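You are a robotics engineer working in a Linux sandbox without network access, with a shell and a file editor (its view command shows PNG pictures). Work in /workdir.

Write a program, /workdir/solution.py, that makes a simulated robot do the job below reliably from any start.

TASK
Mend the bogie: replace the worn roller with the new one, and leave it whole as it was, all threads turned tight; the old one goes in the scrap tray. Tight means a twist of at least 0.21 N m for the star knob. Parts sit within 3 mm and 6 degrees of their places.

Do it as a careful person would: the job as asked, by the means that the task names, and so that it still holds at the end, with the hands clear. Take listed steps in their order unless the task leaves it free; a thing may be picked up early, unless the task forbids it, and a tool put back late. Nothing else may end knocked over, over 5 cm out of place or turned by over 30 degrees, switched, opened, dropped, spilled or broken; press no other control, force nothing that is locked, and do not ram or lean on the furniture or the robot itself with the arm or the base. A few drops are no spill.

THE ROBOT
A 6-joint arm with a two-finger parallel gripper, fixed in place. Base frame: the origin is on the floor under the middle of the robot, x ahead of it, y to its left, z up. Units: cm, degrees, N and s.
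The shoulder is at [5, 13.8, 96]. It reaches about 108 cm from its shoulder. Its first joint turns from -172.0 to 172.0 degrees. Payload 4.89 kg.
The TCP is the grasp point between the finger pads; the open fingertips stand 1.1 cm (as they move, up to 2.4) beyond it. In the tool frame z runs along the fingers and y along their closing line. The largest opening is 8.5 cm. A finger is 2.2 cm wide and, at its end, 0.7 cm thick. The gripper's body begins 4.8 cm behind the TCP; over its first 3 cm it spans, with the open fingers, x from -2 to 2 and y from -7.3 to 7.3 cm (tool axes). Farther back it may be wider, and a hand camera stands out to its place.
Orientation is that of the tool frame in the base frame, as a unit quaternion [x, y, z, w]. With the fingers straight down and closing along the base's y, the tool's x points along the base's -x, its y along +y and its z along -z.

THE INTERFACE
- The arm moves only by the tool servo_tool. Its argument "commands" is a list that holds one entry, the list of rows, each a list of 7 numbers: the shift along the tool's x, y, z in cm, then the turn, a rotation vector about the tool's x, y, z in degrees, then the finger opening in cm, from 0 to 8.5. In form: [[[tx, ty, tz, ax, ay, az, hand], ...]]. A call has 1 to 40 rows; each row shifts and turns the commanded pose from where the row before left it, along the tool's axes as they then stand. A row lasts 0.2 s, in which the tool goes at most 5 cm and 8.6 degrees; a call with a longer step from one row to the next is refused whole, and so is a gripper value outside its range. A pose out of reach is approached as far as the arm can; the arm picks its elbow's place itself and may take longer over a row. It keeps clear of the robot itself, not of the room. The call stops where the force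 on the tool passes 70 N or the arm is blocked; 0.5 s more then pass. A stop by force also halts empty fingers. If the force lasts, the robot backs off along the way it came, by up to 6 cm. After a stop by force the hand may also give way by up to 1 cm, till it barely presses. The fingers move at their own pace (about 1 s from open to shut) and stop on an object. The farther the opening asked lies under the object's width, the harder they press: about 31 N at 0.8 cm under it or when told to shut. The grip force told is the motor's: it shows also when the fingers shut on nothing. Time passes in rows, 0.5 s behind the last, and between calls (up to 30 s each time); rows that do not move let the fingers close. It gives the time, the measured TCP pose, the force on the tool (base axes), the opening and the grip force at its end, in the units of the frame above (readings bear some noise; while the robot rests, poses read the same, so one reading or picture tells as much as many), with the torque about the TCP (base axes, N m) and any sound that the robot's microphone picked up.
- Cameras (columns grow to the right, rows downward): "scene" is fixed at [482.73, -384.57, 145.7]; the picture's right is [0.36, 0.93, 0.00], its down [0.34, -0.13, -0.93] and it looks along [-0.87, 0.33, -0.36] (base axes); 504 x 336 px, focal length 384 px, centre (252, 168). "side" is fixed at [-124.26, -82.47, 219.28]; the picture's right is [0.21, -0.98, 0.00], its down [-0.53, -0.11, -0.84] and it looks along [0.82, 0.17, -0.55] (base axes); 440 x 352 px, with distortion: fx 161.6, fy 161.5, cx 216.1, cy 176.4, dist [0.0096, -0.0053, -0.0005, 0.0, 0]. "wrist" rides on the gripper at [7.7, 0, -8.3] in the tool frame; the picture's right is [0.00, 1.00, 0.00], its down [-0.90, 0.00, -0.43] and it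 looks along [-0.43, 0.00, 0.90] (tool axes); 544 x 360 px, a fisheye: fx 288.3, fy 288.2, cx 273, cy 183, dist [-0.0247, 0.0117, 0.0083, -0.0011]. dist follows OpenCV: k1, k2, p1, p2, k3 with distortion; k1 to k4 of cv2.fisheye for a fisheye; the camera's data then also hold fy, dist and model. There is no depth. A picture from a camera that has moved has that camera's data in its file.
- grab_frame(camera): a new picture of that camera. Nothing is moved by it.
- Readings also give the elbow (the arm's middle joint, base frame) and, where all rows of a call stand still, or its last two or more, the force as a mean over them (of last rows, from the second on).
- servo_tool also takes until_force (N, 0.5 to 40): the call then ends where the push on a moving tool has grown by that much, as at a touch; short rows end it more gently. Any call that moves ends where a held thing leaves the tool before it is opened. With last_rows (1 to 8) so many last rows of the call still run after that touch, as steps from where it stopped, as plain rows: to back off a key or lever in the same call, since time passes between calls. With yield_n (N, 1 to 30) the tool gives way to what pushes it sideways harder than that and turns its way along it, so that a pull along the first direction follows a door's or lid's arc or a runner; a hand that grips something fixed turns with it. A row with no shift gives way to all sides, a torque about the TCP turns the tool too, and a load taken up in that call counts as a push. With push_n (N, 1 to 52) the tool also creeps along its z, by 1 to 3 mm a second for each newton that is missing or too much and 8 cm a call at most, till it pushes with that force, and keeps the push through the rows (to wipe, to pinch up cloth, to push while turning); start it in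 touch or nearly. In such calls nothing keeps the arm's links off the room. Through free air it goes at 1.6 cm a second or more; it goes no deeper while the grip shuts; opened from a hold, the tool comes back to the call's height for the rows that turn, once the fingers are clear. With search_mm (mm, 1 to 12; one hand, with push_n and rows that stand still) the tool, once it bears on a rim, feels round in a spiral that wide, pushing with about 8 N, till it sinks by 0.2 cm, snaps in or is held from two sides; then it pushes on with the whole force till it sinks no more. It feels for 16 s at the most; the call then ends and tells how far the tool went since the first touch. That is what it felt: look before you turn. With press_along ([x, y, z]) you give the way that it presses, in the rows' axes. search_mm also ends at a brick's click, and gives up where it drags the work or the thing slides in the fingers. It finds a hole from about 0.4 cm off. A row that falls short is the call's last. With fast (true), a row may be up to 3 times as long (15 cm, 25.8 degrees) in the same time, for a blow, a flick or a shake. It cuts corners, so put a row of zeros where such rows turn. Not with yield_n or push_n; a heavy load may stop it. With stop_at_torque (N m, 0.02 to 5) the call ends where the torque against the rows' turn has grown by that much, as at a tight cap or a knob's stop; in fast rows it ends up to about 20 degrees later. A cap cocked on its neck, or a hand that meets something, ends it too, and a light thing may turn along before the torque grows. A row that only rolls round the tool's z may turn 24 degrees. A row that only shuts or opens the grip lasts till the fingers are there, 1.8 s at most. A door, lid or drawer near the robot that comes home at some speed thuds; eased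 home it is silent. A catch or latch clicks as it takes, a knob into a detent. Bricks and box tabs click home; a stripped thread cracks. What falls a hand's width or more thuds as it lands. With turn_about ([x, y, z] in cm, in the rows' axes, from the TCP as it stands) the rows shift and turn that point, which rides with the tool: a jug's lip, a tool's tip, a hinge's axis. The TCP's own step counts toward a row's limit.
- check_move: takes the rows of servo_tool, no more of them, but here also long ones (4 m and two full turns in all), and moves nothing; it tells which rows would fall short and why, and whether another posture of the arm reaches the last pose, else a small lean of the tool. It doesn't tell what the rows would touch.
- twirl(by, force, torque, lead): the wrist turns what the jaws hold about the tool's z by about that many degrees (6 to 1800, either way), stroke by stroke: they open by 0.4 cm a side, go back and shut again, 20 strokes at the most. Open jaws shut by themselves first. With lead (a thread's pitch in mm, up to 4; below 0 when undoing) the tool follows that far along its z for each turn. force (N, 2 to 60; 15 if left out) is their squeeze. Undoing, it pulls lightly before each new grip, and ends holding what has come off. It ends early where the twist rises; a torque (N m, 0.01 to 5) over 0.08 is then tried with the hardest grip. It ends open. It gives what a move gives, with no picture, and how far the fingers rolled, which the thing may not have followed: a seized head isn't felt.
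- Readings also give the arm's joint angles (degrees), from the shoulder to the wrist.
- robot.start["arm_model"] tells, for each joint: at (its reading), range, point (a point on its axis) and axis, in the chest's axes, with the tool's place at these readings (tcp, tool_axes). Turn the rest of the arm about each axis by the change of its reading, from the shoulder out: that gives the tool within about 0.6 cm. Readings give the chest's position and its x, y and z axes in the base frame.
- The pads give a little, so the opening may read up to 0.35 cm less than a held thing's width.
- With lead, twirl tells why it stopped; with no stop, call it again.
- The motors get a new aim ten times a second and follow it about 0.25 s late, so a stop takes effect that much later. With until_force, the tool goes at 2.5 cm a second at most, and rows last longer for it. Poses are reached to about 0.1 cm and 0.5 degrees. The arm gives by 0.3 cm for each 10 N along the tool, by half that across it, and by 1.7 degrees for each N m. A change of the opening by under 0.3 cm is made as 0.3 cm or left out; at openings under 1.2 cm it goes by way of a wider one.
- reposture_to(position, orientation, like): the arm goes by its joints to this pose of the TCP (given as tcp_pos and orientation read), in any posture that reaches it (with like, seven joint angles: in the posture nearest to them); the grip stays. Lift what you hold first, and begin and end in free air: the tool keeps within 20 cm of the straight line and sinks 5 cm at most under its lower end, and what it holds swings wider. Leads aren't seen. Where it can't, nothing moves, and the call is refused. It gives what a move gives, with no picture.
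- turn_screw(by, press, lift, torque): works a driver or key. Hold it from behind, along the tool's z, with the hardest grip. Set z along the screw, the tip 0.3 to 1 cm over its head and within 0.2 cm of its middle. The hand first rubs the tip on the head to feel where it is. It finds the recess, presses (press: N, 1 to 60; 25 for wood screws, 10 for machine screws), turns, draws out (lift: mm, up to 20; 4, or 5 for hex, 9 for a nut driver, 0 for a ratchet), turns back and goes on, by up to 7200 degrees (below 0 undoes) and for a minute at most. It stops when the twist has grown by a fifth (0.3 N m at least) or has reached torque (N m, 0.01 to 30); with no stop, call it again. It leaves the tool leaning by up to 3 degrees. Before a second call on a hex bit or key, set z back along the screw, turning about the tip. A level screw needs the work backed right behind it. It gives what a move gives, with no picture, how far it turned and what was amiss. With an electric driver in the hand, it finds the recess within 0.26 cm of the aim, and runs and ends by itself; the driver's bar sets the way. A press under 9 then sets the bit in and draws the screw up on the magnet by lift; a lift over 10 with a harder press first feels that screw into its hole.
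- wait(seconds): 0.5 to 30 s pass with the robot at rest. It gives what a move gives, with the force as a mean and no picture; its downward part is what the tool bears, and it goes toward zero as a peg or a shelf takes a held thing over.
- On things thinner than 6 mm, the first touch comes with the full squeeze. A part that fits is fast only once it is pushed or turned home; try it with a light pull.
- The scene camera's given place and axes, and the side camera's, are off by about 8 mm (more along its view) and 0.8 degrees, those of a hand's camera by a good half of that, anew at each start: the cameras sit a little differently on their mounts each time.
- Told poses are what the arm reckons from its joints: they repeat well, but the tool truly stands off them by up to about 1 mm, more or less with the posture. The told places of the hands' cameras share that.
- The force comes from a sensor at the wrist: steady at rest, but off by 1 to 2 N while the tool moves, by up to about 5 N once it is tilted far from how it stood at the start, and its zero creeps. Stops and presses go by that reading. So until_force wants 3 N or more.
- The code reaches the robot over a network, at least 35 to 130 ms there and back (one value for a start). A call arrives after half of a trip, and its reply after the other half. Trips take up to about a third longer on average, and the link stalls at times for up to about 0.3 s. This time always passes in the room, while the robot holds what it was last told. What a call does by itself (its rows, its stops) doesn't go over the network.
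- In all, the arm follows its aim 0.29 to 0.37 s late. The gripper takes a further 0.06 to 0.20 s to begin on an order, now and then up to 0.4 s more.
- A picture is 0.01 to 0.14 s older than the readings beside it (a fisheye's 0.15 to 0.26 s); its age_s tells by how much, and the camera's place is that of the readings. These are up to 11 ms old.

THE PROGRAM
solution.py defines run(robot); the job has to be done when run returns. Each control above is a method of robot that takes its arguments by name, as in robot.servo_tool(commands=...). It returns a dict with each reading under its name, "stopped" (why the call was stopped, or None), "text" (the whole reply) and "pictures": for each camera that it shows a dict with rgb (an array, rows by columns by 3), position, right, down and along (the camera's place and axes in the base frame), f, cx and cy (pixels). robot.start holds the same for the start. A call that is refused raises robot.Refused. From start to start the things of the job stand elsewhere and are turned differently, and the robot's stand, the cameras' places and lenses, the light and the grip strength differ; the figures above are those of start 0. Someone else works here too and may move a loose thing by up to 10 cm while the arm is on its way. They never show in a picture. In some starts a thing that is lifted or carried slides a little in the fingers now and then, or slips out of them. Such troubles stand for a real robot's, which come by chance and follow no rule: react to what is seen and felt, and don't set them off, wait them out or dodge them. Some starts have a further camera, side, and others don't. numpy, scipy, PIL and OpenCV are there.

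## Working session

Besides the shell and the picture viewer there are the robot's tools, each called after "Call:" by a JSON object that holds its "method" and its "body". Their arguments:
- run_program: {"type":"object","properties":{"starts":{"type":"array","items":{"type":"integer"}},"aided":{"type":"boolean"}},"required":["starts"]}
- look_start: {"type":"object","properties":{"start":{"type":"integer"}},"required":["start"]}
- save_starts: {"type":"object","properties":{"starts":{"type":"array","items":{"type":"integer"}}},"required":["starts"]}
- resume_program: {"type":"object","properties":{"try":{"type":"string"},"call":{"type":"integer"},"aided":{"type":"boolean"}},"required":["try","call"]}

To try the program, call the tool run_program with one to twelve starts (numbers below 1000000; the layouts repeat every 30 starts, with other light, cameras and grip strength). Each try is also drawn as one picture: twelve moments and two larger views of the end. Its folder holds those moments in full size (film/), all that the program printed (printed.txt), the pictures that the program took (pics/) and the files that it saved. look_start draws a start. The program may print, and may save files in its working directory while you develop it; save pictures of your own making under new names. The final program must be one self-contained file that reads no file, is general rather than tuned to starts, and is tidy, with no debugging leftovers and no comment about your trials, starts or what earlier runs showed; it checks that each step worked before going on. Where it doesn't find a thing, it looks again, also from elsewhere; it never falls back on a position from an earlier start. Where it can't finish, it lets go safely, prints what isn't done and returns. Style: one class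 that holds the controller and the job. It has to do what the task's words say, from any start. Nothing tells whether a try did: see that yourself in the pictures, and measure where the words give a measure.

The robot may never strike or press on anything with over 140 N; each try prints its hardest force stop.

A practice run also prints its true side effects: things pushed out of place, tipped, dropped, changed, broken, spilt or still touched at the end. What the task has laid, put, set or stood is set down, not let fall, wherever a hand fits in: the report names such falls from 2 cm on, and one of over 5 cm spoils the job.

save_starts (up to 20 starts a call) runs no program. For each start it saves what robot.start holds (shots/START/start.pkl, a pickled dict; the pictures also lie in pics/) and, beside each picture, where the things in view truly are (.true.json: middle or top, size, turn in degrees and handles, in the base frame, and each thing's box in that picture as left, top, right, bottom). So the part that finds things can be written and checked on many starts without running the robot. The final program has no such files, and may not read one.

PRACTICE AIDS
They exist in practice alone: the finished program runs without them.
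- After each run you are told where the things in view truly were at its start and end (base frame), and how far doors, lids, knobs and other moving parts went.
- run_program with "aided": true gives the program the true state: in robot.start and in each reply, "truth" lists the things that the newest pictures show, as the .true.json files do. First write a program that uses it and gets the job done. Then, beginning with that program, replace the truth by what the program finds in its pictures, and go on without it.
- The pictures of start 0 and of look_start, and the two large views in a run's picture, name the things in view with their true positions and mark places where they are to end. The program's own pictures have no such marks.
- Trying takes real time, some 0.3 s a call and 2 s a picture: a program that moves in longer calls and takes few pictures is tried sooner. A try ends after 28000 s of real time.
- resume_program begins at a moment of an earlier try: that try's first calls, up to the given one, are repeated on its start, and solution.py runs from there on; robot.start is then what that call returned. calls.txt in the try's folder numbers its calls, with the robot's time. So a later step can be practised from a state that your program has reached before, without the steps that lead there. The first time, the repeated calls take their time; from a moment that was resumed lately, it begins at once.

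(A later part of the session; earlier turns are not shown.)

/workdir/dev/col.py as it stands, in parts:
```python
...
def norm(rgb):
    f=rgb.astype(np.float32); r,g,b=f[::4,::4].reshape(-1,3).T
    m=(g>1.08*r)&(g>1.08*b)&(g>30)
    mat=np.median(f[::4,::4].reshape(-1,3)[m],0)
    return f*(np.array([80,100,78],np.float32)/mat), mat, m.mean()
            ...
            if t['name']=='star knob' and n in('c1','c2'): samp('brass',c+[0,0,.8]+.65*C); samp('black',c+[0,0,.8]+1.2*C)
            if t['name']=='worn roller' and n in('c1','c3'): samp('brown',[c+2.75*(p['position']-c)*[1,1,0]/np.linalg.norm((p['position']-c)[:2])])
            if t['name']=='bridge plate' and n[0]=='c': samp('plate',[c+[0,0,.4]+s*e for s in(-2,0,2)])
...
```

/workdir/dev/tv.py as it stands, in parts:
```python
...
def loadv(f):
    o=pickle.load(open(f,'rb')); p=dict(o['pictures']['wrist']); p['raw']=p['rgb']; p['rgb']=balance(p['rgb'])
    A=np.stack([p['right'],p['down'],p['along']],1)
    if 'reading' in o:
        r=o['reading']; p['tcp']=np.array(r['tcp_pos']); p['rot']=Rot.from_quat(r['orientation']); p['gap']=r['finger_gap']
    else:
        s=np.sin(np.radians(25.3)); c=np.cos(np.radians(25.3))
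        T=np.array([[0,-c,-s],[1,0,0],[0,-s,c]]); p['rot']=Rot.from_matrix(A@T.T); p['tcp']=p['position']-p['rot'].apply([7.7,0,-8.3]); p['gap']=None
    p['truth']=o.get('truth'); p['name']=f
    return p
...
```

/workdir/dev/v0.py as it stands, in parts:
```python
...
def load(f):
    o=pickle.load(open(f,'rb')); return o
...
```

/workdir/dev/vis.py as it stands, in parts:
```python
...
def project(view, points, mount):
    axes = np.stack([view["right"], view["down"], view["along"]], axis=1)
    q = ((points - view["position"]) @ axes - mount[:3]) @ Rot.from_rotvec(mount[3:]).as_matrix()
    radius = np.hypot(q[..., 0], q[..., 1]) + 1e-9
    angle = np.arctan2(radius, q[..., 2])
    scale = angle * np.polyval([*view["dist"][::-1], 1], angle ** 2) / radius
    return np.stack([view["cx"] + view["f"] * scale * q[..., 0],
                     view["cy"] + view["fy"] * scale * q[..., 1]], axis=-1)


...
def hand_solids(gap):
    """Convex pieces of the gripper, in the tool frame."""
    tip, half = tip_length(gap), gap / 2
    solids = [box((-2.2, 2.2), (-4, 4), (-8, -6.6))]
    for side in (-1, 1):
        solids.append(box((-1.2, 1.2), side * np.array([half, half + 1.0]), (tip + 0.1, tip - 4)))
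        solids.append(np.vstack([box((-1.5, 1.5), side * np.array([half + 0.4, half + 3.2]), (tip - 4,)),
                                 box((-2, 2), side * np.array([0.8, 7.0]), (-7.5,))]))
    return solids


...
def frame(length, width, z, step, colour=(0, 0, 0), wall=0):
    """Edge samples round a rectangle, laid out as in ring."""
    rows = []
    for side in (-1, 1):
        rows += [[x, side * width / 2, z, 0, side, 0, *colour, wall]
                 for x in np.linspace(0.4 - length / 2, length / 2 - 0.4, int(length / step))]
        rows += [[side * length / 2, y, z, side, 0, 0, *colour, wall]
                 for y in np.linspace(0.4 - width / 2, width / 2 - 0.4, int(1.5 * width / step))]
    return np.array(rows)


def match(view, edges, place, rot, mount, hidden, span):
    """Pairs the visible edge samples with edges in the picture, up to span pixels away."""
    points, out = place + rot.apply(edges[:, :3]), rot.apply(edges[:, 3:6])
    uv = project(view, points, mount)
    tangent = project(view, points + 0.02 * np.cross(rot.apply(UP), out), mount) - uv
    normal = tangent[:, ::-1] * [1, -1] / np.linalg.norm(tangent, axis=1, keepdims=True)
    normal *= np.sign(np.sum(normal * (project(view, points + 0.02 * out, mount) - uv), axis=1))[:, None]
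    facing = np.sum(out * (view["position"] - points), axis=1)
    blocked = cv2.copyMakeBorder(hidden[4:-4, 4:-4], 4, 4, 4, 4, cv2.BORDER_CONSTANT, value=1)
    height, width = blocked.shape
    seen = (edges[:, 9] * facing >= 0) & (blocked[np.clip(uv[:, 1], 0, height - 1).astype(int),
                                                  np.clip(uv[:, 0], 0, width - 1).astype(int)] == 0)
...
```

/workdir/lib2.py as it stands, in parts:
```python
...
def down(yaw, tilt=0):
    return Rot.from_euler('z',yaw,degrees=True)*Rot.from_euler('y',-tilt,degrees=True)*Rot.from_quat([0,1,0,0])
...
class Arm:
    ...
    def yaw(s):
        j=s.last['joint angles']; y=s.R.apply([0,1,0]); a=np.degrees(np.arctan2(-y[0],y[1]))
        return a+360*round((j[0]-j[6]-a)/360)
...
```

```bash
cd /workdir; cat > main.py <<'E'
"""Replaces the worn roller of the bogie, guided by the wrist camera and the force sensor.

Lengths are in cm and angles in degrees. A part's place is the middle of its underside. A yaw is a
heading over the bench; the hand's yaw is the heading along which its camera looks.
"""
import cv2
import numpy as np
from scipy import ndimage
from scipy.optimize import least_squares
from scipy.spatial.transform import Rotation as Rot

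UP = np.array([0.0, 0.0, 1.0])
MAT_RGB = np.array([80, 100, 78], np.float32)
BENCH_GUESS = 74.0        # refined by touch
TRAVEL = 15.0             # height of the TCP over the bench at which a held part clears the bogie
POST_X, STUD_TOP, LEAD = 4.6, 8.2, 0.125
WRIST_END = 165.0         # the last joint is used from minus this to plus this
TWIST_AIM, TWIST_LEAST = 0.31, 0.25
MAP_HALF, MAP_STEP = 110.0, 0.5

# Colour keys of edges: weights on (inside - outside). ANY takes any contrast.
ANY, LIGHT, DARK = (0, 0, 0), (1 / 3, 1 / 3, 1 / 3), (-1 / 3, -1 / 3, -1 / 3)
WHITE, STEEL, BRASS = (0.5, 0, 0.5), (0, 0.3, 0.7), (0.7, 0.3, -0.6)


def heading(yaw):
    return np.array([np.cos(np.radians(yaw)), np.sin(np.radians(yaw)), 0.0])


def bearing(vector):
    return np.degrees(np.arctan2(vector[1], vector[0]))


def wrap(angle, period=360):
    return (angle + period / 2) % period - period / 2


def spin(yaw):
    return Rot.from_euler("z", yaw, degrees=True)


def fingers_down(yaw):
    return spin(yaw) * Rot.from_quat([0, 1, 0, 0])


def tip_length(gap):
    """How far the fingertips stand beyond the TCP."""
    return float(np.interp(gap, [1.5, 2.45, 3.3, 4.5, 5.5, 7, 8.5], [2.38, 2.33, 2.28, 2.12, 1.96, 1.6, 1.05]))


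def box(xs, ys, zs):
    return np.array([[x, y, z] for x in xs for y in ys for z in zs], float)


def box_distance(points, place, yaw, half_size):
    """Signed distance over the bench from points to a rectangle."""
    offset = points[..., :2] - place[:2]
    beyond = np.abs(offset @ np.array([heading(yaw)[:2], heading(yaw + 90)[:2]]).T) - half_size
    return np.linalg.norm(np.maximum(beyond, 0), axis=-1) + np.minimum(beyond.max(axis=-1), 0)


def level_grid(centre, half, step):
    """Points of a level square; x grows along the columns and y along the rows."""
    ticks = step * np.arange(-round(half / step), round(half / step) + 1)
    x, y = np.meshgrid(ticks, ticks)
    return centre + np.stack([x, y, 0 * x], axis=-1)


def ring(radius, z, count, colour=ANY, wall=0, centre=(0, 0)):
    """Edge samples round a circle: point, outward normal, colour key and wall rule.

    A sample with wall 1 counts only where its wall faces the camera, one with -1 where it faces away."""
    out = np.array([heading(angle) for angle in np.arange(count) * 360 / count])
    return np.hstack([radius * out + [*centre, z], out, np.tile([*colour, wall], (count, 1))])


def frame(length, width, z, step, colour=ANY, wall=0):
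    """Edge samples round a rectangle, laid out as in ring."""
    rows = []
    for side in (-1, 1):
        rows += [[x, side * width / 2, z, 0, side, 0, *colour, wall]
                 for x in np.linspace(0.4 - length / 2, length / 2 - 0.4, int(length / step))]
        rows += [[side * length / 2, y, z, side, 0, 0, *colour, wall]
                 for y in np.linspace(0.4 - width / 2, width / 2 - 0.4, int(1.5 * width / step))]
    return np.array(rows)


def drum(radius, bottom, top, centre=(0, 0)):
    return np.vstack([ring(radius, z, 16, centre=centre)[:, :3] for z in (bottom, top)])


def hand_solids(gap):
    """Convex pieces of the gripper, in the tool frame."""
    tip, half = tip_length(gap), gap / 2
    solids = [box((-2.2, 2.2), (-4, 4), (-8, -6.6))]
    for side in (-1, 1):
        solids.append(box((-1.2, 1.2), side * np.array([half, half + 1]), (tip + 0.1, tip - 4)))
        solids.append(np.vstack([box((-1.5, 1.5), side * np.array([half + 0.4, half + 3.2]), (tip - 4,)),
                                 box((-2, 2), side * np.array([0.8, 7]), (-7.5,))]))
    return solids


# What the things are like. bands: the shade seen between two distances from the core rectangle, at the
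# height of the top. seat: height of the underside over the bench when mounted. grip: height of the
# fingertips over the underside.
BEARING = np.vstack([ring(0.86, 3, 32, LIGHT), ring(1.29, 3, 40, DARK), ring(1.64, 3, 48, STEEL)])
KINDS = {
    "base": dict(height=1.2, core=(10, 3.8), radius=0,
                 bands=[("white", -1.2, -0.2), ("thing", -9, -0.2), ("mat", 0.7, 2.2)],
                 edges=np.vstack([frame(20, 7.6, 1.2, 1, WHITE, -1)] + [
                     ring(0.41, 1.2, 16, DARK, centre=(x, y)) for x in (-8.7, 8.7) for y in (-2.4, 2.4)])),
    "tray": dict(height=3.2, core=(8, 6), radius=0,
                 bands=[("red", -9, -0.2), ("red", -1.2, -0.2), ("mat", 0.5, 3)]),
    "knob": dict(height=1.6, core=(0, 0), radius=1.65, width=3.3, seat=7.3, grip=0.35,
                 bands=[("brass", 0.5, 0.85), ("dark", 1.05, 1.4)], edges=ring(0.915, 1.6, 48, BRASS)),
    "plate": dict(height=0.8, core=(7, 1.8), radius=0, width=3.6, seat=6.5, grip=0.15,
                  bands=[("grey", -9, -0.1), ("grey", -0.5, -0.1), ("mat", 0.4, 1.4)],
                  edges=np.vstack([frame(14, 3.6, 0.8, 0.5, wall=-1), frame(14, 3.6, 0, 0.5, wall=1)] + [
                      ring(0.52, 0.8, 32, centre=(x, 0)) for x in (-POST_X, POST_X)])),
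    "spacer": dict(height=1.1, core=(0, 0), radius=1.2, width=2.4, seat=5.3, grip=0.17,
                   bands=[("brass", 0.75, 1.1), ("mat", 1.5, 2.2)],
                   edges=np.vstack([ring(1.19, 1.1, 48), ring(1.19, 0, 48, wall=1), ring(0.66, 1.1, 32)])),
    "roller": dict(height=3.0, core=(0, 0), radius=2.75, width=5.5, seat=2.3, grip=0.5,
                   bands=[("orange", 1.9, 2.5), ("grey", 0, 1.5), ("mat", 3.6, 4.6)], edges=BEARING),
    "worn": dict(height=3.0, core=(0, 0), radius=2.75, width=5.5, seat=2.3, grip=0.5,
                 bands=[("brown", 1.9, 2.5), ("grey", 0, 1.5)], edges=BEARING),
}
KNOB_DISCS = np.vstack([ring(0.915, 8.9, 32, BRASS, centre=(x, 0)) for x in (-POST_X, POST_X)])
STACK = [box((-7.2, 7.2), (-2, 2), (6.4, 7.4))] + [
    drum(*size, centre=(x, 0)) for x in (-POST_X, POST_X) for size in ((2.95, 2.1, 5.5), (1.85, 7.3, 9))]


def balance(rgb):
    """Scales the colours so that the green mat always looks the same."""
    rgb = rgb.astype(np.float32)
    pixels = rgb[::4, ::4].reshape(-1, 3)
    r, g, b = pixels.T
    mat = (g > 1.08 * r) & (g > 1.08 * b) & (g > 30)
    return rgb * (MAT_RGB / np.median(pixels[mat], axis=0)) if mat.sum() > 200 else rgb


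def shades(rgb):
    r, g, b = np.moveaxis(rgb + 1, -1, 0)
    mat = (g > 1.12 * r) & (g > 1.12 * b) & (g > 25)
    return {"mat": mat, "thing": ~mat,
            "grey": ~mat & (b > 0.6 * r),
            "white": ~mat & (b > 0.75 * r) & (g > 115),
            "dark": ~mat & (b > 0.6 * r) & (r < 110),
            "red": (g < 0.58 * r) & (b > 0.66 * g) & (r > 70),
            "orange": (g < 0.75 * r) & (b < 0.66 * g) & (r > 115),
            "brass": (g < 0.97 * r) & (g > 0.5 * r) & (b < 0.66 * g) & (r > 60),
            "brown": (g < 0.86 * r) & (g > 0.55 * r) & (b < 0.9 * g) & (r < 135)}


def project(view, points, mount):
    """Pixels of points in a fisheye view; mount corrects the camera's told place and axes."""
    axes = np.stack([view["right"], view["down"], view["along"]], axis=1)
    q = ((points - view["position"]) @ axes - mount[:3]) @ Rot.from_rotvec(mount[3:]).as_matrix()
    radius = np.hypot(q[..., 0], q[..., 1]) + 1e-9
    angle = np.arctan2(radius, q[..., 2])
    scale = angle * np.polyval([*view["dist"][::-1], 1], np.minimum(angle, 1.5) ** 2) / radius
    return np.stack([view["cx"] + view["f"] * scale * q[..., 0],
                     view["cy"] + view["fy"] * scale * q[..., 1]], axis=-1)


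def sample(image, uv):
    uv = uv.astype(np.float32)
    return cv2.remap(image, uv[..., 0], uv[..., 1], cv2.INTER_LINEAR)


def shadow(view, solids, mount):
    """Mask of the pixels that convex solids cover, and of the picture's border."""
    mask = np.ones(view["rgb"].shape[:2], np.uint8)
    mask[5:-5, 5:-5] = 0
    for solid in solids:
        cv2.fillConvexPoly(mask, cv2.convexHull(np.round(project(view, solid, mount)).astype(np.int32)), 1)
    return mask


def visible(hidden, uv):
    height, width = hidden.shape
    return hidden[np.clip(uv[..., 1], 0, height - 1).astype(int), np.clip(uv[..., 0], 0, width - 1).astype(int)] == 0


def match(view, edges, hidden, place, rot, mount, span):
    """Pairs the visible edge samples with edges in the picture, up to span pixels away.

    Gives the paired samples, the pixels found, their normals and the count of visible samples."""
    points, out = place + rot.apply(edges[:, :3]), rot.apply(edges[:, 3:6])
    uv = project(view, points, mount)
    tangent = project(view, points + 0.02 * np.cross(rot.apply(UP), out), mount) - uv
    normal = tangent[:, ::-1] * [1, -1] / np.linalg.norm(tangent, axis=1, keepdims=True)
    normal *= np.sign(np.sum(normal * (project(view, points + 0.02 * out, mount) - uv), axis=1))[:, None]
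    seen = visible(hidden, uv) & (edges[:, 9] * np.sum(out * (view["position"] - points), axis=1) >= 0)
    edges, uv, normal = edges[seen], uv[seen], normal[seen]
    if not seen.any():
        return edges[:, :3], uv, normal, 0
    steps = np.arange(-1.5 * span - 3, 1.5 * span + 3.1, 0.5)
    lines = uv[:, None] + steps[:, None] * normal[:, None]
    sideways = normal[:, None, ::-1] * [1, -1]
    profile = sum(sample(view["rgb"], lines + k * sideways) for k in (-0.8, 0, 0.8)) / 3
    drop = -2 * ndimage.gaussian_filter1d(profile, 1.4, axis=1, order=1, mode="nearest")
    key = edges[:, None, 6:9]
    strength = np.where(key.any(axis=2), np.maximum(np.sum(drop * key, axis=2), 0),
                        np.linalg.norm(drop, axis=2) / np.sqrt(3))
    rows = np.arange(len(uv))
    shifts = level_grid(np.zeros(3), span, 0.5).reshape(-1, 3)[:, :2]
    index = np.round((shifts @ normal.T - steps[0]) * 2).astype(int)
    merit = strength / (strength.max(axis=1, keepdims=True) + 6)
    best = index[np.argmax(merit[rows, index].mean(axis=1) - 0.002 * np.hypot(*shifts.T))]
    near = np.abs(np.arange(len(steps)) - best[:, None]) <= 4
    peak = np.clip(np.argmax(strength * near, axis=1), 1, len(steps) - 2)
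    left, top, right = (strength[rows, peak + k] for k in (-1, 0, 1))
    good = (top > 3) & (top >= left) & (top >= right)
    offset = steps[peak] + 0.25 * (right - left) / np.maximum(2 * top - left - right, 1e-6)
    return edges[good, :3], (uv + offset[:, None] * normal)[good], normal[good], len(uv)


def fit(sights, place, rot, slack, mount, mount_slack=(0,) * 6, span=6):
    """Fits a thing's pose, and the camera's mount if that is given slack, to its edges.

    sights holds (view, edge samples, hidden pixels). slack says how far the thing may shift and turn
    along its own axes. Gives place, turn, mount and the share of the visible samples that fit."""
    scale = np.concatenate([slack, mount_slack])
    free = scale > 0

    def unpack(values):
        change = np.zeros(12)
        change[free] = values * scale[free]
        return place + rot.apply(change[:3]), rot * Rot.from_rotvec(change[3:6], degrees=True), mount + change[6:]

    def misfit(values):
        at, turn, camera = unpack(values)
        return np.concatenate([np.sum((project(sight[0], at + turn.apply(local), camera) - uv) * normal, axis=1)
                               for sight, (local, uv, normal, _) in zip(sights, pairs) if len(local)])

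    def cost(values):
        error = misfit(values)
        return np.concatenate([np.sign(error) * np.sqrt(np.log1p((error / soft) ** 2)), values])

    values = np.zeros(free.sum())
    for reach, soft in ((span, 3.0), (3, 1.0), (1, 0.6)):
        pairs = [match(*sight, *unpack(values), reach) for sight in sights]
        if sum(len(pair[0]) for pair in pairs) < 12:
            return place, rot, mount, 0.0
        values = least_squares(cost, values, method="lm", xtol=1e-4, ftol=1e-4).x
    return *unpack(values), np.sum(np.abs(misfit(values)) < 1) / sum(pair[3] for pair in pairs)


class Mender:
    """The controller and the job."""

    def __init__(self, robot):
        self.robot = robot
        self.state = robot.start
        self.opening = 8.5
        self.mount = np.zeros(6)
        self.bench = BENCH_GUESS
        self.mat = None      # map of the bare bench
        self.things = {}     # name: kind, place, yaw and, for the bogie's parts, post and whether mounted
        self.held = None     # name of the part in the fingers
        self.hold = None     # how it lies there

    # ---- Readings ----

    @property
    def tcp(self):
        return np.array(self.state["tcp_pos"], float)

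    @property
    def rot(self):
        return Rot.from_quat(self.state["orientation"])

    @property
    def yaw(self):
        """The hand's yaw, counted on through the range of the last joint."""
        joints = self.state["joint angles"]
        rough = joints[0] - joints[-1]
        return rough + wrap(bearing(self.rot.apply([0, 1, 0])) - 90 - rough)

    @property
    def lean(self):
        return (self.rot * fingers_down(self.yaw).inv()).as_rotvec(degrees=True)

    def rest_yaw(self, place):
        """The yaw at which the last joint stands in the middle of its range, with the hand at place."""
        offset = place[:2] - [6, 0]
        return bearing(offset) - np.degrees(np.arcsin(13.4 / max(np.linalg.norm(offset), 20)))

    def usable_yaw(self, yaw, place):
        rest = self.rest_yaw(place)
        return rest + np.clip(wrap(yaw - rest), -WRIST_END, WRIST_END)

    def reaching_lean(self, place):
        """The outward lean of the tool that a far place calls for."""
        offset = place * [1, 1, 0] - [6, 0, 0]
        excess = np.linalg.norm(offset) - np.interp(place[2], [80, 86, 98, 110], [90.5, 89.5, 87, 81.5])
        return np.cross(offset, UP) / np.linalg.norm(offset) * np.clip(2.5 * excess, 0, 25)

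    # ---- Moving ----

    def servo(self, rows, opening=None, **options):
        """Runs rows of shift and turn, after setting the fingers. Gives why it stopped, if it did."""
        if opening is not None and opening != self.opening:
            self.opening = opening
            rows = [np.zeros(6), *rows]
        commands = [[[*map(float, row), float(self.opening)] for row in rows]]
        self.state = self.robot.servo_tool(commands=commands, **options)
        if self.held and not self.gripping(self.held):
            self.lose()
            raise RuntimeError("it slipped out of the fingers")
        return self.state["stopped"]

    def gripping(self, name):
        return -0.4 < self.state["finger_gap"] - self.kind(name)["width"] < 0.25

    def grip(self, opening):
        self.opening = opening
        self.servo([np.zeros(6)])

    def go(self, place, yaw=None, lean=None, opening=None, still=0):
        """Moves through free air."""
        first_yaw, first_lean, shift = self.yaw, self.lean, place - self.tcp
        yaw = first_yaw if yaw is None else yaw
        lean = self.reaching_lean(place) if lean is None else lean
        turning = abs(yaw - first_yaw) + np.linalg.norm(lean - first_lean)
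        count = int(max(1, np.ceil(np.linalg.norm(shift) / 5), np.ceil(turning / 24)))
        rows, rot = [], self.rot
        for share in np.arange(1, count + 1) / count:
            then = (Rot.from_rotvec(first_lean + share * (lean - first_lean), degrees=True)
                    * fingers_down(first_yaw + share * (yaw - first_yaw)))
            rows.append([*rot.inv().apply(shift / count), *(rot.inv() * then).as_rotvec(degrees=True)])
            rot = then
        stopped = self.servo(rows + [np.zeros(6)] * still, opening, fast=True)
        if np.linalg.norm(place - self.tcp) > 1.0:
            raise RuntimeError(f"the hand did not get where it was sent ({stopped})")

    def settle(self, place, yaw=None, lean=None, within=0.05):
        """Moves, then corrects until the hand stands close enough over place."""
        yaw = self.yaw if yaw is None else yaw
        for _ in range(6):
            self.go(place, yaw, lean)
            if np.linalg.norm((place - self.tcp)[:2]) <= within and abs(yaw - self.yaw) < 0.5:
                break

    def feel(self, z, step, force=5):
        """Moves straight up or down to a height. True if it met something on the way."""
        while abs(z - self.tcp[2]) > 0.02:
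            shift = np.clip(z - self.tcp[2], -38 * step, 38 * step)
            count = int(np.ceil(abs(shift) / step))
            row = [*self.rot.inv().apply(UP * shift / count), 0, 0, 0]
            if self.servo([row] * count, until_force=force):
                return True
            if count < 38:
                break
        return False

    def twist(self, angle, step, opening=None, **options):
        """Turns about the tool's axis, following the thread; a positive angle screws in."""
        count = int(np.ceil(abs(angle) / step))
        return self.servo([[0, 0, LEAD * angle / 360 / count, 0, 0, angle / count]] * count, opening, **options)

    def rise(self):
        if self.tcp[2] < self.bench + TRAVEL - 0.5:
            self.go(np.array([*self.tcp[:2], self.bench + TRAVEL]))

    def travel(self, place, yaw, height=TRAVEL, opening=None):
        """Brings the hand over a place, ready for a picture."""
        self.rise()
        place = np.array([*place[:2], self.bench + height])
        self.go(place, self.usable_yaw(yaw, place), opening=opening, still=2)

    # ---- Seeing ----

    def kind(self, name):
        return KINDS[self.things[name]["kind"]]

    def look(self):
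        view = dict(self.robot.grab_frame(camera="wrist")["pictures"]["wrist"])
        view["rgb"] = balance(view["rgb"])
        view["hand"] = [self.tcp + self.rot.apply(solid) for solid in hand_solids(self.state["finger_gap"])]
        view["load"] = []
        if self.held:
            kind = self.kind(self.held)
            (length, width), top = kind["core"], kind["height"]
            solid = (box((-length - 0.3, length + 0.3), (-width - 0.2, width + 0.2), (-0.4, top)) if length
                     else drum(kind["radius"] + 0.2, -0.4, top))
            place, rot = self.held_pose()
            view["load"] = [place + rot.apply(solid)]
        return view

    def hidden(self, view, solids=()):
        return shadow(view, [*view["hand"], *view["load"], *solids], self.mount)

    def shades_at(self, view, points):
        """The shades seen at points, and which of the points are in view."""
        uv = project(view, points, self.mount)
        seen = visible(self.hidden(view), uv)
        return {name: shade & seen for name, shade in shades(sample(view["rgb"], uv)).items()}, seen

    def spot(self, view, name, near, half):
        """Finds the best likeness of a thing standing on the bench. Gives score, place and yaw."""
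        kind = self.kind(name)
        length, width = kind["core"]
        step = 0.4 if half > 40 else 0.25 if length else 0.1
        points = level_grid(np.array([*near[:2], self.bench + kind["height"]]), half + length, step)
        shade, seen = self.shades_at(view, points)
        prior = -0.001 * np.linalg.norm((points - near)[..., :2], axis=-1) * (half <= 40)
        for other, thing in self.things.items():
            if other != name and self.on_bench(other) and (thing["kind"] == self.things[name]["kind"]
                                                           or other == "base"):
                prior[box_distance(points, thing["place"], thing["yaw"], self.kind(other)["core"]) < 1] = -1
        stencil = level_grid(np.zeros(3), np.hypot(length, width) + max(band[2] for band in kind["bands"]), step)
        best = (0.0, near, 0.0)
        for yaw in range(0, 180, 4) if length else [0]:
            distance = box_distance(stencil, np.zeros(3), yaw, kind["core"])
            score = 1.0
            for colour, inner, outer in kind["bands"]:
                band = ((distance >= inner) & (distance <= outer)).astype(np.float32)
                alike, in_view = (cv2.filter2D(layer.astype(np.float32), -1, band / band.sum(),
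                                               borderType=cv2.BORDER_CONSTANT) for layer in (shade[colour], seen))
                score = score * np.maximum(alike, 0) / (0.3 + 0.7 * in_view)
            score = score ** (1 / len(kind["bands"])) + prior
            at = np.unravel_index(np.argmax(score), score.shape)
            if score[at] > best[0]:
                best = (float(score[at]), points[at] - kind["height"] * UP, yaw)
        return best

    def sight(self, view, name, half=14):
        """Updates a thing's place on the bench from a view. True if it is seen there."""
        thing, kind = self.things[name], self.kind(name)
        score, place, yaw = self.spot(view, name, thing["place"], half)
        if score < 0.72:
            return False
        yaw = thing["yaw"] + wrap(yaw - thing["yaw"], 180) if kind["core"][0] else thing["yaw"]
        if "edges" in kind:
            stack = [place + spin(yaw).apply(solid) for solid in STACK] if name == "base" else []
            place, rot, _, share = fit([(view, kind["edges"], self.hidden(view, stack))], place, spin(yaw),
                                       [1, 1, 0, 0, 0, 4 * bool(kind["core"][0])], self.mount)
            if share < 0.4:
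                return False
            yaw += wrap(bearing(rot.apply([1, 0, 0])) - yaw)
        thing.update(place=place, yaw=yaw)
        return True

    def locate(self, name, yaw, opening=None):
        """Finds a thing on the bench from right above it, looking round if it is not where it was."""
        thing = self.things[name]
        centre, outward = thing["place"], bearing(thing["place"])
        stations = [(centre, yaw, TRAVEL, 14), (centre, yaw, 26, 24), (centre, outward + 100, 22, 24),
                    (centre, outward - 100, 22, 24)]
        stations += [(radius * heading(outward + turn), outward + turn, 28, 40)
                     for radius in (60, 42) for turn in (0, -30, 30)]
        for place, view_yaw, height, half in stations:
            self.travel(place, view_yaw, height, opening if height == TRAVEL or self.held else 8.5)
            for _ in range(3):
                if not self.sight(self.look(), name, half):
                    break
                if np.linalg.norm((thing["place"] - self.tcp)[:2]) < 2 and self.tcp[2] < self.bench + TRAVEL + 1:
                    return
                self.travel(thing["place"], yaw, opening=opening)
        raise RuntimeError(f"the {name} is nowhere to be seen")

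    def track_base(self, view):
        """Refits the base, which stands loose. True if it is about where it was."""
        base = self.things["base"]
        place, rot = base["place"], spin(base["yaw"])
        hidden = self.hidden(view, [place + rot.apply(solid) for solid in STACK])
        place, rot, _, share = fit([(view, KINDS["base"]["edges"], hidden)], place, rot,
                                   [1, 1, 0, 0, 0, 3], self.mount, span=8)
        if share < 0.8:
            return False
        base.update(place=place, yaw=base["yaw"] + wrap(bearing(rot.apply([1, 0, 0])) - base["yaw"]))
        return True

    def hover(self, name, turn, height, opening=None):
        """Brings the hand over a part's seat, refits the base and gives the view from there.

        turn is the hand's yaw against the bogie's, or a function of the seat that gives the yaw."""
        for _ in range(4):
            seat = self.seat(name)
            yaw = turn(seat) if callable(turn) else self.things["base"]["yaw"] + turn
            if np.linalg.norm((seat - self.tcp)[:2]) > 1 or abs(wrap(yaw - self.yaw)) > 20:
                self.travel(seat, yaw, opening=opening)
            self.go(np.array([*seat[:2], self.bench + height]), self.usable_yaw(yaw, seat), opening=opening, still=2)
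            view = self.look()
            if not self.track_base(view):
                self.find_base()
            elif np.linalg.norm(self.seat(name) - seat) < 0.6:
                return view
        raise RuntimeError("the bogie can't be made out")

    def find_base(self):
        base = self.things["base"]
        centre = base["place"]
        for turn in (0, 90, -90):
            self.travel(centre, bearing(centre) + turn, 26)
            if self.sight(self.look(), "base", 20):
                return
        raise RuntimeError("the bogie is nowhere to be seen")

    def seat(self, name):
        base = self.things["base"]
        return base["place"] + self.things[name]["post"] * POST_X * heading(base["yaw"]) + self.kind(name)["seat"] * UP

    # ---- Getting to know the bench ----

    def survey(self):
        """Looks round from above until the bogie, the new roller and the tray are found."""
        wanted = {"base": "base", "tray": "tray", "new roller": "roller"}
        self.things = {name: dict(kind=kind, place=None, yaw=0.0, mounted=False) for name, kind in wanted.items()}
        best = dict.fromkeys(wanted, (0.0, None, 0.0))
        points = level_grid(self.bench * UP, MAP_HALF, MAP_STEP)
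        self.mat = np.zeros(points.shape[:2], bool)
        self.go(np.array([*self.tcp[:2], max(self.tcp[2], self.bench + 34)]), opening=8.5)
        first = (38, 64, 90) if bearing(self.tcp) < 64 else (90, 64, 38)
        stations = [(54, turn) for turn in first] + [(68, turn) for turn in (105, 80, 55, 30)]
        stations += [(42, turn) for turn in (10, 40, 70, 100, 130)]
        for count, (radius, turn) in enumerate(stations, 1):
            self.travel(radius * heading(turn), turn, 36)
            view = self.look()
            self.mat |= self.shades_at(view, points)[0]["mat"]
            for name in wanted:
                best[name] = max(best[name], self.spot(view, name, (radius + 12) * heading(turn), 45),
                                 key=lambda find: find[0])
            if count >= len(first) and min(find[0] for find in best.values()) > 0.75:
                break
        for name, (score, place, yaw) in best.items():
            if score < 0.65:
                raise RuntimeError(f"the {name} is nowhere to be seen")
            self.things[name].update(place=place, yaw=yaw)
        self.mat |= np.linalg.norm((points - best["new roller"][1])[..., :2], axis=-1) < 6
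        self.mat = ndimage.median_filter(self.mat, 3)

    def on_bench(self, name):
        return name != self.held and self.things[name]["place"] is not None and not self.things[name]["mounted"]

    def clearance(self, points, ignore=None):
        """Distance from points to the nearest thing on the bench, or to its edge."""
        cell = (np.moveaxis(points[..., 1::-1], -1, 0) + MAP_HALF) / MAP_STEP
        room = MAP_STEP * ndimage.map_coordinates(ndimage.distance_transform_edt(self.mat), cell, order=1)
        for name, thing in self.things.items():
            if name != ignore and self.on_bench(name):
                kind = self.kind(name)
                distance = box_distance(points, thing["place"], thing["yaw"], kind["core"]) - kind["radius"]
                room = np.minimum(room, distance + (0 if name in ("base", "tray") else 3.5))
        return room

    def free_place(self, yaw=0.0, half_length=0.0):
        """A roomy place near the bogie for something of that half length."""
        base = self.things["base"]["place"]
        points = level_grid(base, 45, 1.0)
        room = np.min([self.clearance(points + side * half_length * heading(yaw)) for side in (-1, 0, 1)], axis=0)
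        radius = np.linalg.norm(points[..., :2], axis=-1)
        cost = (np.linalg.norm(points - base, axis=-1) + 8 * np.maximum(10 - room, 0)
                + 3 * np.maximum(np.abs(radius - 64) - 17, 0))
        at = np.unravel_index(np.argmin(cost), cost.shape)
        if room[at] < 6:
            raise RuntimeError("there is no room on the bench")
        return points[at]

    def over_free_place(self, yaw, half_length=0.0):
        """Brings the hand over a free place and sees that it is bare."""
        for _ in range(5):
            place = self.free_place(yaw, half_length)
            self.travel(place - 3 * heading(yaw), yaw)
            points = level_grid(place, half_length + 4, 0.25)
            shade, _ = self.shades_at(self.look(), points)
            taken = ndimage.binary_opening(shade["thing"], iterations=2)
            taken &= box_distance(points, place, yaw, (half_length, 0)) < 4
            if not taken.any():
                return place
            cells = np.round((points[taken][:, 1::-1] + MAP_HALF) / MAP_STEP).astype(int)
            self.mat[tuple(cells.T)] = False
        raise RuntimeError("there is no bare place on the bench")

    def touch_bench(self):
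        place = self.over_free_place(self.yaw)
        tip = tip_length(2.4)
        self.go(place + (tip + 4) * UP, opening=2.4)
        if not self.feel(self.bench + tip - 4, 0.3):
            raise RuntimeError("the bench is not where it seemed to be")
        self.go(self.tcp + 0.5 * UP)
        self.feel(self.tcp[2] - 1.5, 0.1, 4)
        self.bench = self.tcp[2] - tip
        for thing in self.things.values():
            thing["place"][2] = self.bench

    def calibrate(self):
        """Fits the camera's mount and the bogie's pose to views from four sides; finds the worn end."""
        base = self.things["base"]
        for _ in range(3):
            views = []
            turns = [(135, 24), (45, 18), (-45, 18), (-135, 24)]
            for turn, height in turns if self.yaw > self.rest_yaw(base["place"]) else turns[::-1]:
                yaw = self.rest_yaw(base["place"]) + turn
                aside = heading(yaw + 90)
                self.travel(base["place"] - 5 * np.sign(aside @ base["place"]) * aside, yaw, height, 8.5)
                views.append(self.look())
                if len(views) == 1 and not self.sight(views[0], "base", 12):
                    break
            else:
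                place, rot, mount = base["place"], spin(base["yaw"]), np.zeros(6)
                for span in (12, 3):
                    stack = [place + rot.apply(solid) for solid in STACK]
                    sights = [(view, KNOB_DISCS, shadow(view, view["hand"], mount)) for view in views]
                    sights += [(view, KINDS["base"]["edges"], shadow(view, view["hand"] + stack, mount))
                               for view in views]
                    place, rot, mount, share = fit(sights, place, rot, [2, 2, 0, 0, 0, 5], mount,
                                                   [0.5, 0.5, 0.5, 0.01, 0.01, 0.01], span)
                if share > 0.92:
                    self.mount = mount
                    base.update(place=place, yaw=bearing(rot.apply([1, 0, 0])))
                    return self.find_worn_end(views)
            self.find_base()
        raise RuntimeError("the bogie can't be measured")

    def find_worn_end(self, views):
        """Turns the base's yaw so that it points to the roller that isn't orange."""
        base = self.things["base"]
        orange = []
        for side in (1, -1):
            tread = base["place"] + side * POST_X * heading(base["yaw"]) + ring(2.5, 5, 60)[None, :, :3]
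            orange.append(np.mean([self.shades_at(view, tread)[0]["orange"].mean() for view in views]))
        if max(orange) < 0.1 or min(orange) > 0.5 * max(orange):
            raise RuntimeError("the worn roller can't be told from the good one")
        if orange[0] > orange[1]:
            base["yaw"] += 180
        for name, kind, post in (("first knob", "knob", -1), ("second knob", "knob", 1), ("plate", "plate", 0),
                                 ("spacer", "spacer", 1), ("worn roller", "worn", 1)):
            self.things[name] = dict(kind=kind, place=None, yaw=base["yaw"], post=post, mounted=True)
        self.things["new roller"]["post"] = 1

    # ---- Holding ----

    def held_pose(self):
        return self.tcp + self.rot.apply(self.hold["offset"]), self.rot * self.hold["turn"]

    def fit_held(self, view, place, rot, span):
        """Fits the held part freely. Gives its pose in the tool frame and the share of edges that fit."""
        kind = self.kind(self.held)
        sights = [(view, kind["edges"], shadow(view, view["hand"], self.mount))]
        for reach in (span, 3):
            place, rot, _, share = fit(sights, place, rot, [1, 0.3, 1, 1, 10, 2 * bool(kind["core"][0])],
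                                       self.mount, span=reach)
        return self.rot.inv().apply(place - self.tcp), self.rot.inv() * rot, share

    def note_hold(self, name, bottom):
        """Measures how a part lies in the fingers while it still rests level at a known height."""
        kind = self.kind(name)
        view = self.look()
        place, rot = np.array([*self.tcp[:2], bottom]), spin(self.yaw)
        place, rot, _, share = fit([(view, kind["edges"], shadow(view, view["hand"], self.mount))], place, rot,
                                   [0.5, 0.3, 0, 0, 0, 2 * bool(kind["core"][0])], self.mount, span=8)
        self.held = name
        offset, turn = self.rot.inv().apply(place - self.tcp), self.rot.inv() * rot
        seen_offset, seen_turn, _ = self.fit_held(view, place, rot, 3)
        self.hold = dict(offset=offset, turn=turn, taken_offset=offset, taken_turn=turn,
                         seen_offset=seen_offset, seen_turn=seen_turn)

    def check_hold(self, view):
        """Follows a part that has slid in the fingers. True if it still lies well enough to be fitted."""
        hold, kind = self.hold, self.kind(self.held)
        offset, turn, share = self.fit_held(view, *self.held_pose(), 14)
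        if share < 0.4:
            return False
        slide, tilt = offset - hold["seen_offset"], turn * hold["seen_turn"].inv()
        tilt_angle = np.degrees(tilt.magnitude())
        if np.linalg.norm(slide) > 0.12 or tilt_angle > 2.5:
            hold.update(offset=hold["taken_offset"] + slide, turn=tilt * hold["taken_turn"])
        return tilt_angle < 4 and slide[2] < 0.6 * (kind["height"] - kind["grip"])

    def lose(self):
        """Notes that the held part has left the fingers about here."""
        self.things[self.held].update(place=np.array([*self.tcp[:2], self.bench]), mounted=False)
        self.held = None

    def release(self):
        name, (place, rot) = self.held, self.held_pose()
        self.held = None
        self.grip(self.kind(name)["width"] + 1.6)
        self.things[name].update(place=np.array([*place[:2], self.bench]), yaw=bearing(rot.apply([1, 0, 0])))

    def reach_for(self, name, place, yaw):
        """Brings the open fingers down round a part."""
        kind = self.kind(name)
        z = place[2] + kind["grip"] + tip_length(kind["width"])
        yaw = self.usable_yaw(yaw, place)
        above = np.array([*place[:2], z + kind["height"] - kind["grip"] + 0.4])
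        self.go(np.array([*place[:2], max(self.tcp[2], above[2])]), yaw, opening=kind["width"] + 1.7)
        self.settle(above, yaw, within=0.07)
        if self.feel(z, 0.4) and self.tcp[2] > z + 0.2:
            raise RuntimeError("the fingers met something on the way down")

    def close_on(self, name, bottom):
        self.grip(self.kind(name)["width"] - 1.1)
        if not self.gripping(name):
            raise RuntimeError("the fingers did not close on it")
        self.note_hold(name, bottom)

    def grasp_yaw(self, name):
        """The yaw that leaves the fingers, the knuckles and the camera most room round a loose part."""
        thing, kind = self.things[name], self.kind(name)
        place, rest = thing["place"], self.rest_yaw(thing["place"])
        if kind["core"][0]:
            yaws = rest + wrap(thing["yaw"] - rest + np.array([0, 180]))
            return yaws[0] if abs(yaws[0] - rest) < WRIST_END else yaws[1]
        yaws = rest + np.arange(-150, 151, 10)
        finger = kind["width"] / 2 + 1.4
        probes = np.array([[0, finger, 0], [0, -finger, 0], [0, 6, 0], [0, -6, 0], [-8, 0, 0]])
        room = self.clearance(np.array([place + spin(yaw).apply(probes) for yaw in yaws]), name)
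        merit = np.minimum(room, [5, 5, 3, 3, 4]) @ [3, 3, 1, 1, 1] - 0.003 * np.abs(yaws - self.yaw)
        return yaws[np.argmax(merit)]

    def pick_up(self, name):
        """Takes a part from the bench."""
        self.locate(name, self.grasp_yaw(name), self.kind(name)["width"] + 1.7)
        self.reach_for(name, self.things[name]["place"], self.grasp_yaw(name))
        self.close_on(name, self.bench)
        self.rise()

    def set_down(self, place, yaw):
        """Lowers the held part until it rests at a place, and lets go."""
        above = place + (self.hold["offset"][2] + 5) * UP
        self.go(np.array([*place[:2], self.tcp[2]]), self.usable_yaw(yaw, place))
        self.go(above)
        low = place[2] + self.hold["offset"][2]
        self.feel(low + 1.2, 0.5) or self.feel(low - 0.6, 0.15, 4)
        if self.tcp[2] > low + 1.4:
            raise RuntimeError("something is in the way")
        self.release()
        self.rise()

    def park(self, name):
        half_length = self.kind(name)["core"][0]
        yaw = self.yaw if half_length else self.rest_yaw(self.tcp) + np.clip(self.yaw - self.rest_yaw(self.tcp), -120, 120)
        self.set_down(self.over_free_place(yaw, half_length), yaw)

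    # ---- Taking apart ----

    def work_turn(self, name):
        """The hand's yaw against the bogie's for a part: along the bogie, within the wrist's range."""
        base = self.things["base"]
        inward = abs(wrap(base["yaw"] + 180 - self.rest_yaw(base["place"])))
        return 180 if name != "plate" or inward < 90 else 0

    def lift_off(self, name):
        """Draws a loose part up off its post."""
        kind = self.kind(name)
        turn = self.work_turn(name)
        self.hover(name, turn, 13, kind["width"] + 1.7)
        seat = self.seat(name)
        self.reach_for(name, seat, self.things["base"]["yaw"] + turn)
        self.close_on(name, seat[2])
        clear = self.bench + STUD_TOP + 0.8 + self.hold["offset"][2]
        if self.feel(clear, 0.5, 12):
            raise RuntimeError("it sticks on its post")
        self.things[name]["mounted"] = False

    def threaded(self):
        """Pulls lightly at the knob in the fingers. True if its thread holds it."""
        return self.feel(self.tcp[2] + 0.5, 0.1, 5)

    def unscrew(self, name):
        """Undoes a knob stroke by stroke, and ends holding it."""
        kind = self.kind(name)
        wide, tight = kind["width"] + 1.0, kind["width"] - 1.0

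        def start_yaw(seat):
            return self.rest_yaw(seat) - WRIST_END

        self.hover(name, start_yaw, 14, kind["width"] + 1.7)
        seat = self.seat(name)
        self.reach_for(name, seat, start_yaw(seat))
        centre = np.array([*seat[:2], self.tcp[2]])
        for stroke in range(1, 13):
            self.twist(-2 * WRIST_END, 24, tight)
            if not self.gripping(name):
                raise RuntimeError("the fingers did not close on it")
            raised = stroke * LEAD * WRIST_END / 180
            if raised > 0.6 * (STUD_TOP - kind["seat"]) and not self.threaded():
                self.held = name
                self.things[name]["mounted"] = False
                self.hold = dict(offset=(kind["grip"] + tip_length(kind["width"])) * UP, turn=fingers_down(0))
                return self.rise()
            self.go(centre + raised * UP, start_yaw(seat), opening=wide)
        raise RuntimeError("it does not come off")

    def scrap(self, name):
        """Sets the worn roller down in the tray."""
        tray = self.things["tray"]
        for height in (TRAVEL + 2, 26, 26):
            outward = bearing(tray["place"])
            self.travel(tray["place"] - 9 * heading(outward), outward, height)
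            if self.sight(self.look(), "tray", 16):
                break
        else:
            raise RuntimeError("the tray is nowhere to be seen")
        along, across = heading(tray["yaw"]), heading(tray["yaw"] + 90)
        place = tray["place"] + 0.4 * UP
        if self.reaching_lean(place + TRAVEL * UP).any():
            place -= 1.2 * along * np.sign(along @ place) + 1.2 * across * np.sign(across @ place)
        rest = self.rest_yaw(place)
        self.set_down(place, rest + wrap(tray["yaw"] + 90 - rest, 180))

    # ---- Putting together ----

    def line_up(self, name, turn):
        """Brings the held part right over its post, just clear of the stud."""
        height = STUD_TOP + 0.9 + self.hold["offset"][2]
        view = self.hover(name, turn, height)
        if not self.check_hold(view):
            raise RuntimeError("it has shifted in the fingers")
        place, rot = self.held_pose()
        yaw = self.yaw
        if name == "plate":
            yaw += wrap(self.things["base"]["yaw"] - bearing(rot.apply([1, 0, 0])), 180)
        offset = fingers_down(yaw).apply(self.hold["offset"])
        self.settle(np.array([*self.seat(name)[:2], self.bench + STUD_TOP + 0.5]) - offset, yaw, within=0.04)

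    def put_on(self, name):
        """Slides the held part down its post to its seat."""
        for _ in range(3):
            self.line_up(name, self.work_turn(name))
            home = self.seat(name)[2] + self.hold["offset"][2]
            self.feel(home - 0.4, 0.2, 6)
            for _ in range(2):
                if self.tcp[2] > home + 0.2:
                    self.servo([np.zeros(6)] * 2, push_n=10, search_mm=3)
            if self.tcp[2] < home + 0.2:
                self.release()
                self.things[name]["mounted"] = True
                return
            self.feel(self.bench + STUD_TOP + 0.9 + self.hold["offset"][2], 0.5, 25)
        raise RuntimeError("it does not go onto its post")

    def start_thread(self, name):
        """Sets the held knob on its stud and turns it till the thread holds it. Gives the turn made."""
        def start_yaw(seat):
            return self.rest_yaw(seat) + WRIST_END

        for attempt in range(4):
            self.line_up(name, start_yaw)
            if abs(self.hold["offset"][0]) > 0.15:
                raise RuntimeError("it sits off the middle of the fingers")
            self.feel(self.bench + STUD_TOP - 0.5 + self.hold["offset"][2], 0.12, 4)
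            if attempt:
                self.servo([np.zeros(6)] * 2, push_n=5, search_mm=2)
            self.twist(2 * WRIST_END, 20, push_n=3, stop_at_torque=0.15)
            if self.threaded():
                return
            self.feel(self.tcp[2] + 0.8, 0.4)
        raise RuntimeError("its thread does not take")

    def screw_on(self, name):
        kind = self.kind(name)
        wide, tight = kind["width"] + 1.0, kind["width"] - 1.0
        self.start_thread(name)
        self.held = None
        self.things[name]["mounted"] = True
        seat = self.seat(name)
        centre = seat + (kind["grip"] + tip_length(kind["width"])) * UP
        left = STUD_TOP - kind["seat"] - 0.2
        for _ in range(12):
            self.go(centre + max(left, 0) * UP, self.rest_yaw(seat) + WRIST_END, opening=wide)
            left -= LEAD * WRIST_END / 180
            if self.twist(2 * WRIST_END, 24 if left > 0.15 else 10, tight, stop_at_torque=0.12):
                break
        else:
            raise RuntimeError("it does not run home")
        self.tighten(name, centre)

    def tighten(self, name, centre):
        """Turns a knob on in small steps, reading the twist at rest, till it is tight."""
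        width = self.kind(name)["width"]
        rest = self.rest_yaw(centre)
        self.go(centre, max(self.yaw, rest - 60), opening=width + 1.0, still=2)
        zero = self.state["torque"][2]
        twist = 0.0
        for _ in range(30):
            self.servo([[0, 0, 0, 0, 0, 5 if twist < 0.18 else 2.5], np.zeros(6)], width - 1.5)
            twist = max(twist, self.state["torque"][2] - zero)
            if twist >= TWIST_AIM:
                break
        self.grip(width + 1.6)
        if twist < TWIST_LEAST:
            raise RuntimeError(f"it took a twist of only {twist:.2f} N m")
        print(f"{name} tightened to {twist:.2f} N m")

    # ---- The job ----

    def take(self, name):
        if not self.things[name]["mounted"]:
            self.pick_up(name)
        elif self.things[name]["kind"] == "knob":
            self.unscrew(name)
        else:
            self.lift_off(name)

    def let_go(self):
        """Leaves the hand empty and clear of the bench, with a held part set down."""
        if self.held and self.things[self.held]["mounted"]:
            self.feel(self.seat(self.held)[2] + self.hold["offset"][2], 0.3, 6)
            self.release()
        elif self.held:
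            self.rise()
            self.park(self.held)
        self.grip(max(self.opening, min(self.state["finger_gap"] + 1.5, 8.5)))
        self.rise()

    def transfer(self, name, deliver):
        """Takes a part and delivers it; after a mishap it is found and taken anew."""
        for _ in range(5):
            try:
                self.take(name)
                return deliver(name)
            except RuntimeError as trouble:
                print(f"{name}: {trouble}")
                self.let_go()
        raise RuntimeError(f"the {name} can't be handled")

    def mend(self):
        steps = [("take off the first knob", "first knob", self.park),
                 ("take off the second knob", "second knob", self.park),
                 ("take off the plate", "plate", self.park),
                 ("take off the spacer", "spacer", self.park),
                 ("scrap the worn roller", "worn roller", self.scrap),
                 ("fit the new roller", "new roller", self.put_on),
                 ("fit the spacer", "spacer", self.put_on),
                 ("fit the plate", "plate", self.put_on),
                 ("screw on the second knob", "second knob", self.screw_on),
                 ("screw on the first knob", "first knob", self.screw_on)]
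        try:
            self.survey()
            self.touch_bench()
            self.calibrate()
            while steps:
                self.transfer(*steps[0][1:])
                steps.pop(0)
            self.rise()
            self.go(self.tcp + 10 * UP)
            print("The bogie is mended.")
        except (RuntimeError, self.robot.Refused) as trouble:
            print(f"Stopped: {trouble}. Not done: {'; '.join(step[0] for step in steps)}.")


def run(robot):
    Mender(robot).mend()
E
cat > devtail.py <<'E'


# ======== development wrapper ========
import pickle as _pk, sys as _sys, time as _time, traceback as _tb
_LOG = open('log.txt', 'w')
def _log(*a):
    _LOG.write(' '.join(str(np.round(x, 3).tolist()) if isinstance(x, (np.ndarray, float, np.floating)) else str(x) for x in a) + '\n'); _LOG.flush()
def _where():
    f = _sys._getframe(2); n = []
    while f:
        if isinstance(f.f_locals.get('self'), Mender) and f.f_code.co_name not in ('servo', 'mend', 'transfer', 'take', 'wrapped'): n.append(f.f_code.co_name)
        f = f.f_back
    return '<'.join(n[:4])
class _Proxy:
    def __init__(s, r):
        s.r = r; s.start = r.start; s.Refused = r.Refused; s.n = 0; s.k = 0; s.m = None
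    def __getattr__(s, name):
        fn = getattr(s.r, name)
        def call(**kw):
            o = fn(**kw); s.n += 1
            if name == 'grab_frame':
                m = s.m; s.k += 1
                _pk.dump(dict(pictures=o['pictures'], truth=o.get('truth'), reading={k: v for k, v in m.state.items() if k not in ('pictures', 'truth')},
                              me={k: v for k, v in m.__dict__.items() if k in ('opening', 'mount', 'bench', 'things', 'held', 'hold')}), open('v%03d.pkl' % s.k, 'wb'))
                _log(s.n, 'PIC v%03d' % s.k, _where())
                if o.get('truth'):
                    _log('      truth', '; '.join('%s %s y%d t%d' % (t['name'], t['centre'], t['yaw'], t['tilt']) for t in o['truth'] if 'tilt' in t and t['name'] not in ('leaflet', 'oil can') and np.hypot(*(np.array(t['centre'][:2]) - m.tcp[:2])) < 7))
            elif 'tcp_pos' in o:
                z = Rot.from_quat(o['orientation']).apply([0, 0, 1])
                _log(s.n, 't', o['time'], _where(), {k: v for k, v in kw.items() if k not in ('commands', 'fast')} or '', 'p', o['tcp_pos'], 'tilt', np.round(np.degrees(z[:2]), 1), 'j6', o['joint angles'][-1], 'F', o['contact_force'], 'Tz', o['torque'][2], 'gap', o['finger_gap'], 'gf', o['gripper_force'], (o['stopped'] or '')[:150], o.get('sound') or '')
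                if 'search_mm' in kw: _log('     ', o['text'].split('chest axes')[-1][50:].replace('\n', ' | '))
            return o
        return call
_fit = fit
def fit(sights, place, rot, slack, mount, *a, **k):
    r = _fit(sights, place, rot, slack, mount, *a, **k)
    _log('      fit', _sys._getframe(1).f_code.co_name, 'at', r[0], 'moved', rot.inv().apply(r[0] - place), 'turn', np.round((rot.inv() * r[1]).as_rotvec(degrees=True), 2), 'share %.2f' % r[3])
    return r
def _wrap(name, after):
    fn = getattr(Mender, name)
    def wrapped(self, *a, **k):
        r = fn(self, *a, **k); after(self, a, r); return r
    setattr(Mender, name, wrapped)
_wrap('spot', lambda s, a, r: _log('      spot', a[1], '%.2f' % r[0], r[1], r[2]))
_wrap('note_hold', lambda s, a, r: _log('      hold', s.hold['offset'], 'seen', s.hold['seen_offset']))
_wrap('check_hold', lambda s, a, r: _log('      check_hold', r, s.hold['offset'], np.round((s.hold['turn'] * s.hold['taken_turn'].inv()).as_rotvec(degrees=True), 1)))
_wrap('calibrate', lambda s, a, r: (_log('      mount', s.mount, 'bench', s.bench, s.things['base']), _pk.dump(s.mat, open('mat.pkl', 'wb'))))
_print = print
def print(*a):
    _print(*a); _log('PRINT', *a)
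def run(robot):
    p = _Proxy(robot); m = Mender(p); p.m = m; t0 = _time.time()
    try:
        m.mend()
    except Exception:
        _log(_tb.format_exc()); _print(_tb.format_exc()[-600:])
    _print('sim', m.state['time'], 'real %.0f' % (_time.time() - t0))
E
cat > dev/off.py <<'E'
import sys,pickle,glob,os,time
sys.path.insert(0,'/workdir')
from main import *
import main
np.set_printoptions(precision=3,suppress=True,linewidth=200)
class Fake:
    def __init__(s,o): s.o=o; s.start=o['reading']
    def grab_frame(s,camera): return s.o
def at(f,**kw):
    o=pickle.load(open(f,'rb')); m=Mender(Fake(o)); m.__dict__.update(o.get('me',{})); m.__dict__.update(kw); m.truth=o.get('truth'); return m,m.look()
def show(ims,cols,out='/workdir/pics/m.png'):
    ims=[np.clip(i,0,255).astype(np.uint8)[...,::-1] for i in ims]
    while len(ims)%cols: ims.append(np.zeros_like(ims[0]))
    cv2.imwrite(out,np.vstack([np.hstack(ims[i:i+cols]) for i in range(0,len(ims),cols)]))
E
cat > dev/t7.py <<'E'
from off import *
W={"base": "base", "tray": "tray", "new roller": "roller"}; N={'base':'bogie base','tray':'scrap tray','new roller':'roller'}
for st in sorted(os.listdir('../data'),key=int):
    best={n:[] for n in W}; T={}; t0=time.time()
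    for f in ('o12','o52'):
        m,v=at(f'../data/{st}/{f}.pkl'); m.things={n:dict(kind=k,place=None,yaw=0,mounted=False) for n,k in W.items()}
        for t in m.truth:
            if not(t['name']=='roller' and t['centre'][2]>76): T[t['name']]=t
        for n in W: best[n].append(m.spot(v,n,m.tcp+[0,12,0],45))
    s=st
    for n in W:
        t=T[N[n]]; s+=' | '+n
        for b in best[n]: s+=' %.2f(%.1f,%d)'%(b[0],np.linalg.norm(b[1][:2]-t['centre'][:2]),wrap(b[2]-t['yaw'],180)*(n!='new roller'))
    print(s,'%.1f'%(time.time()-t0))
E
cd dev; python3 t7.py
```

```text
0 | base 0.83(0.6,-2) 0.83(1.0,-2) | tray 0.78(3.0,-3) 0.91(1.0,-3) | new roller 0.90(1.1,0) 0.69(1.4,0) 6.4
1 | base 0.80(22.3,87) 0.80(33.0,87) | tray 0.73(2.8,-3) 0.87(0.8,-3) | new roller 0.58(1.3,0) 0.59(1.0,0) 6.3Traceback (most recent call last):
  File "/workdir/dev/t7.py", line 12, in <module>
    t=T[N[n]]; s+=' | '+n
      ~^^^^^^
KeyError: 'scrap tray'
```

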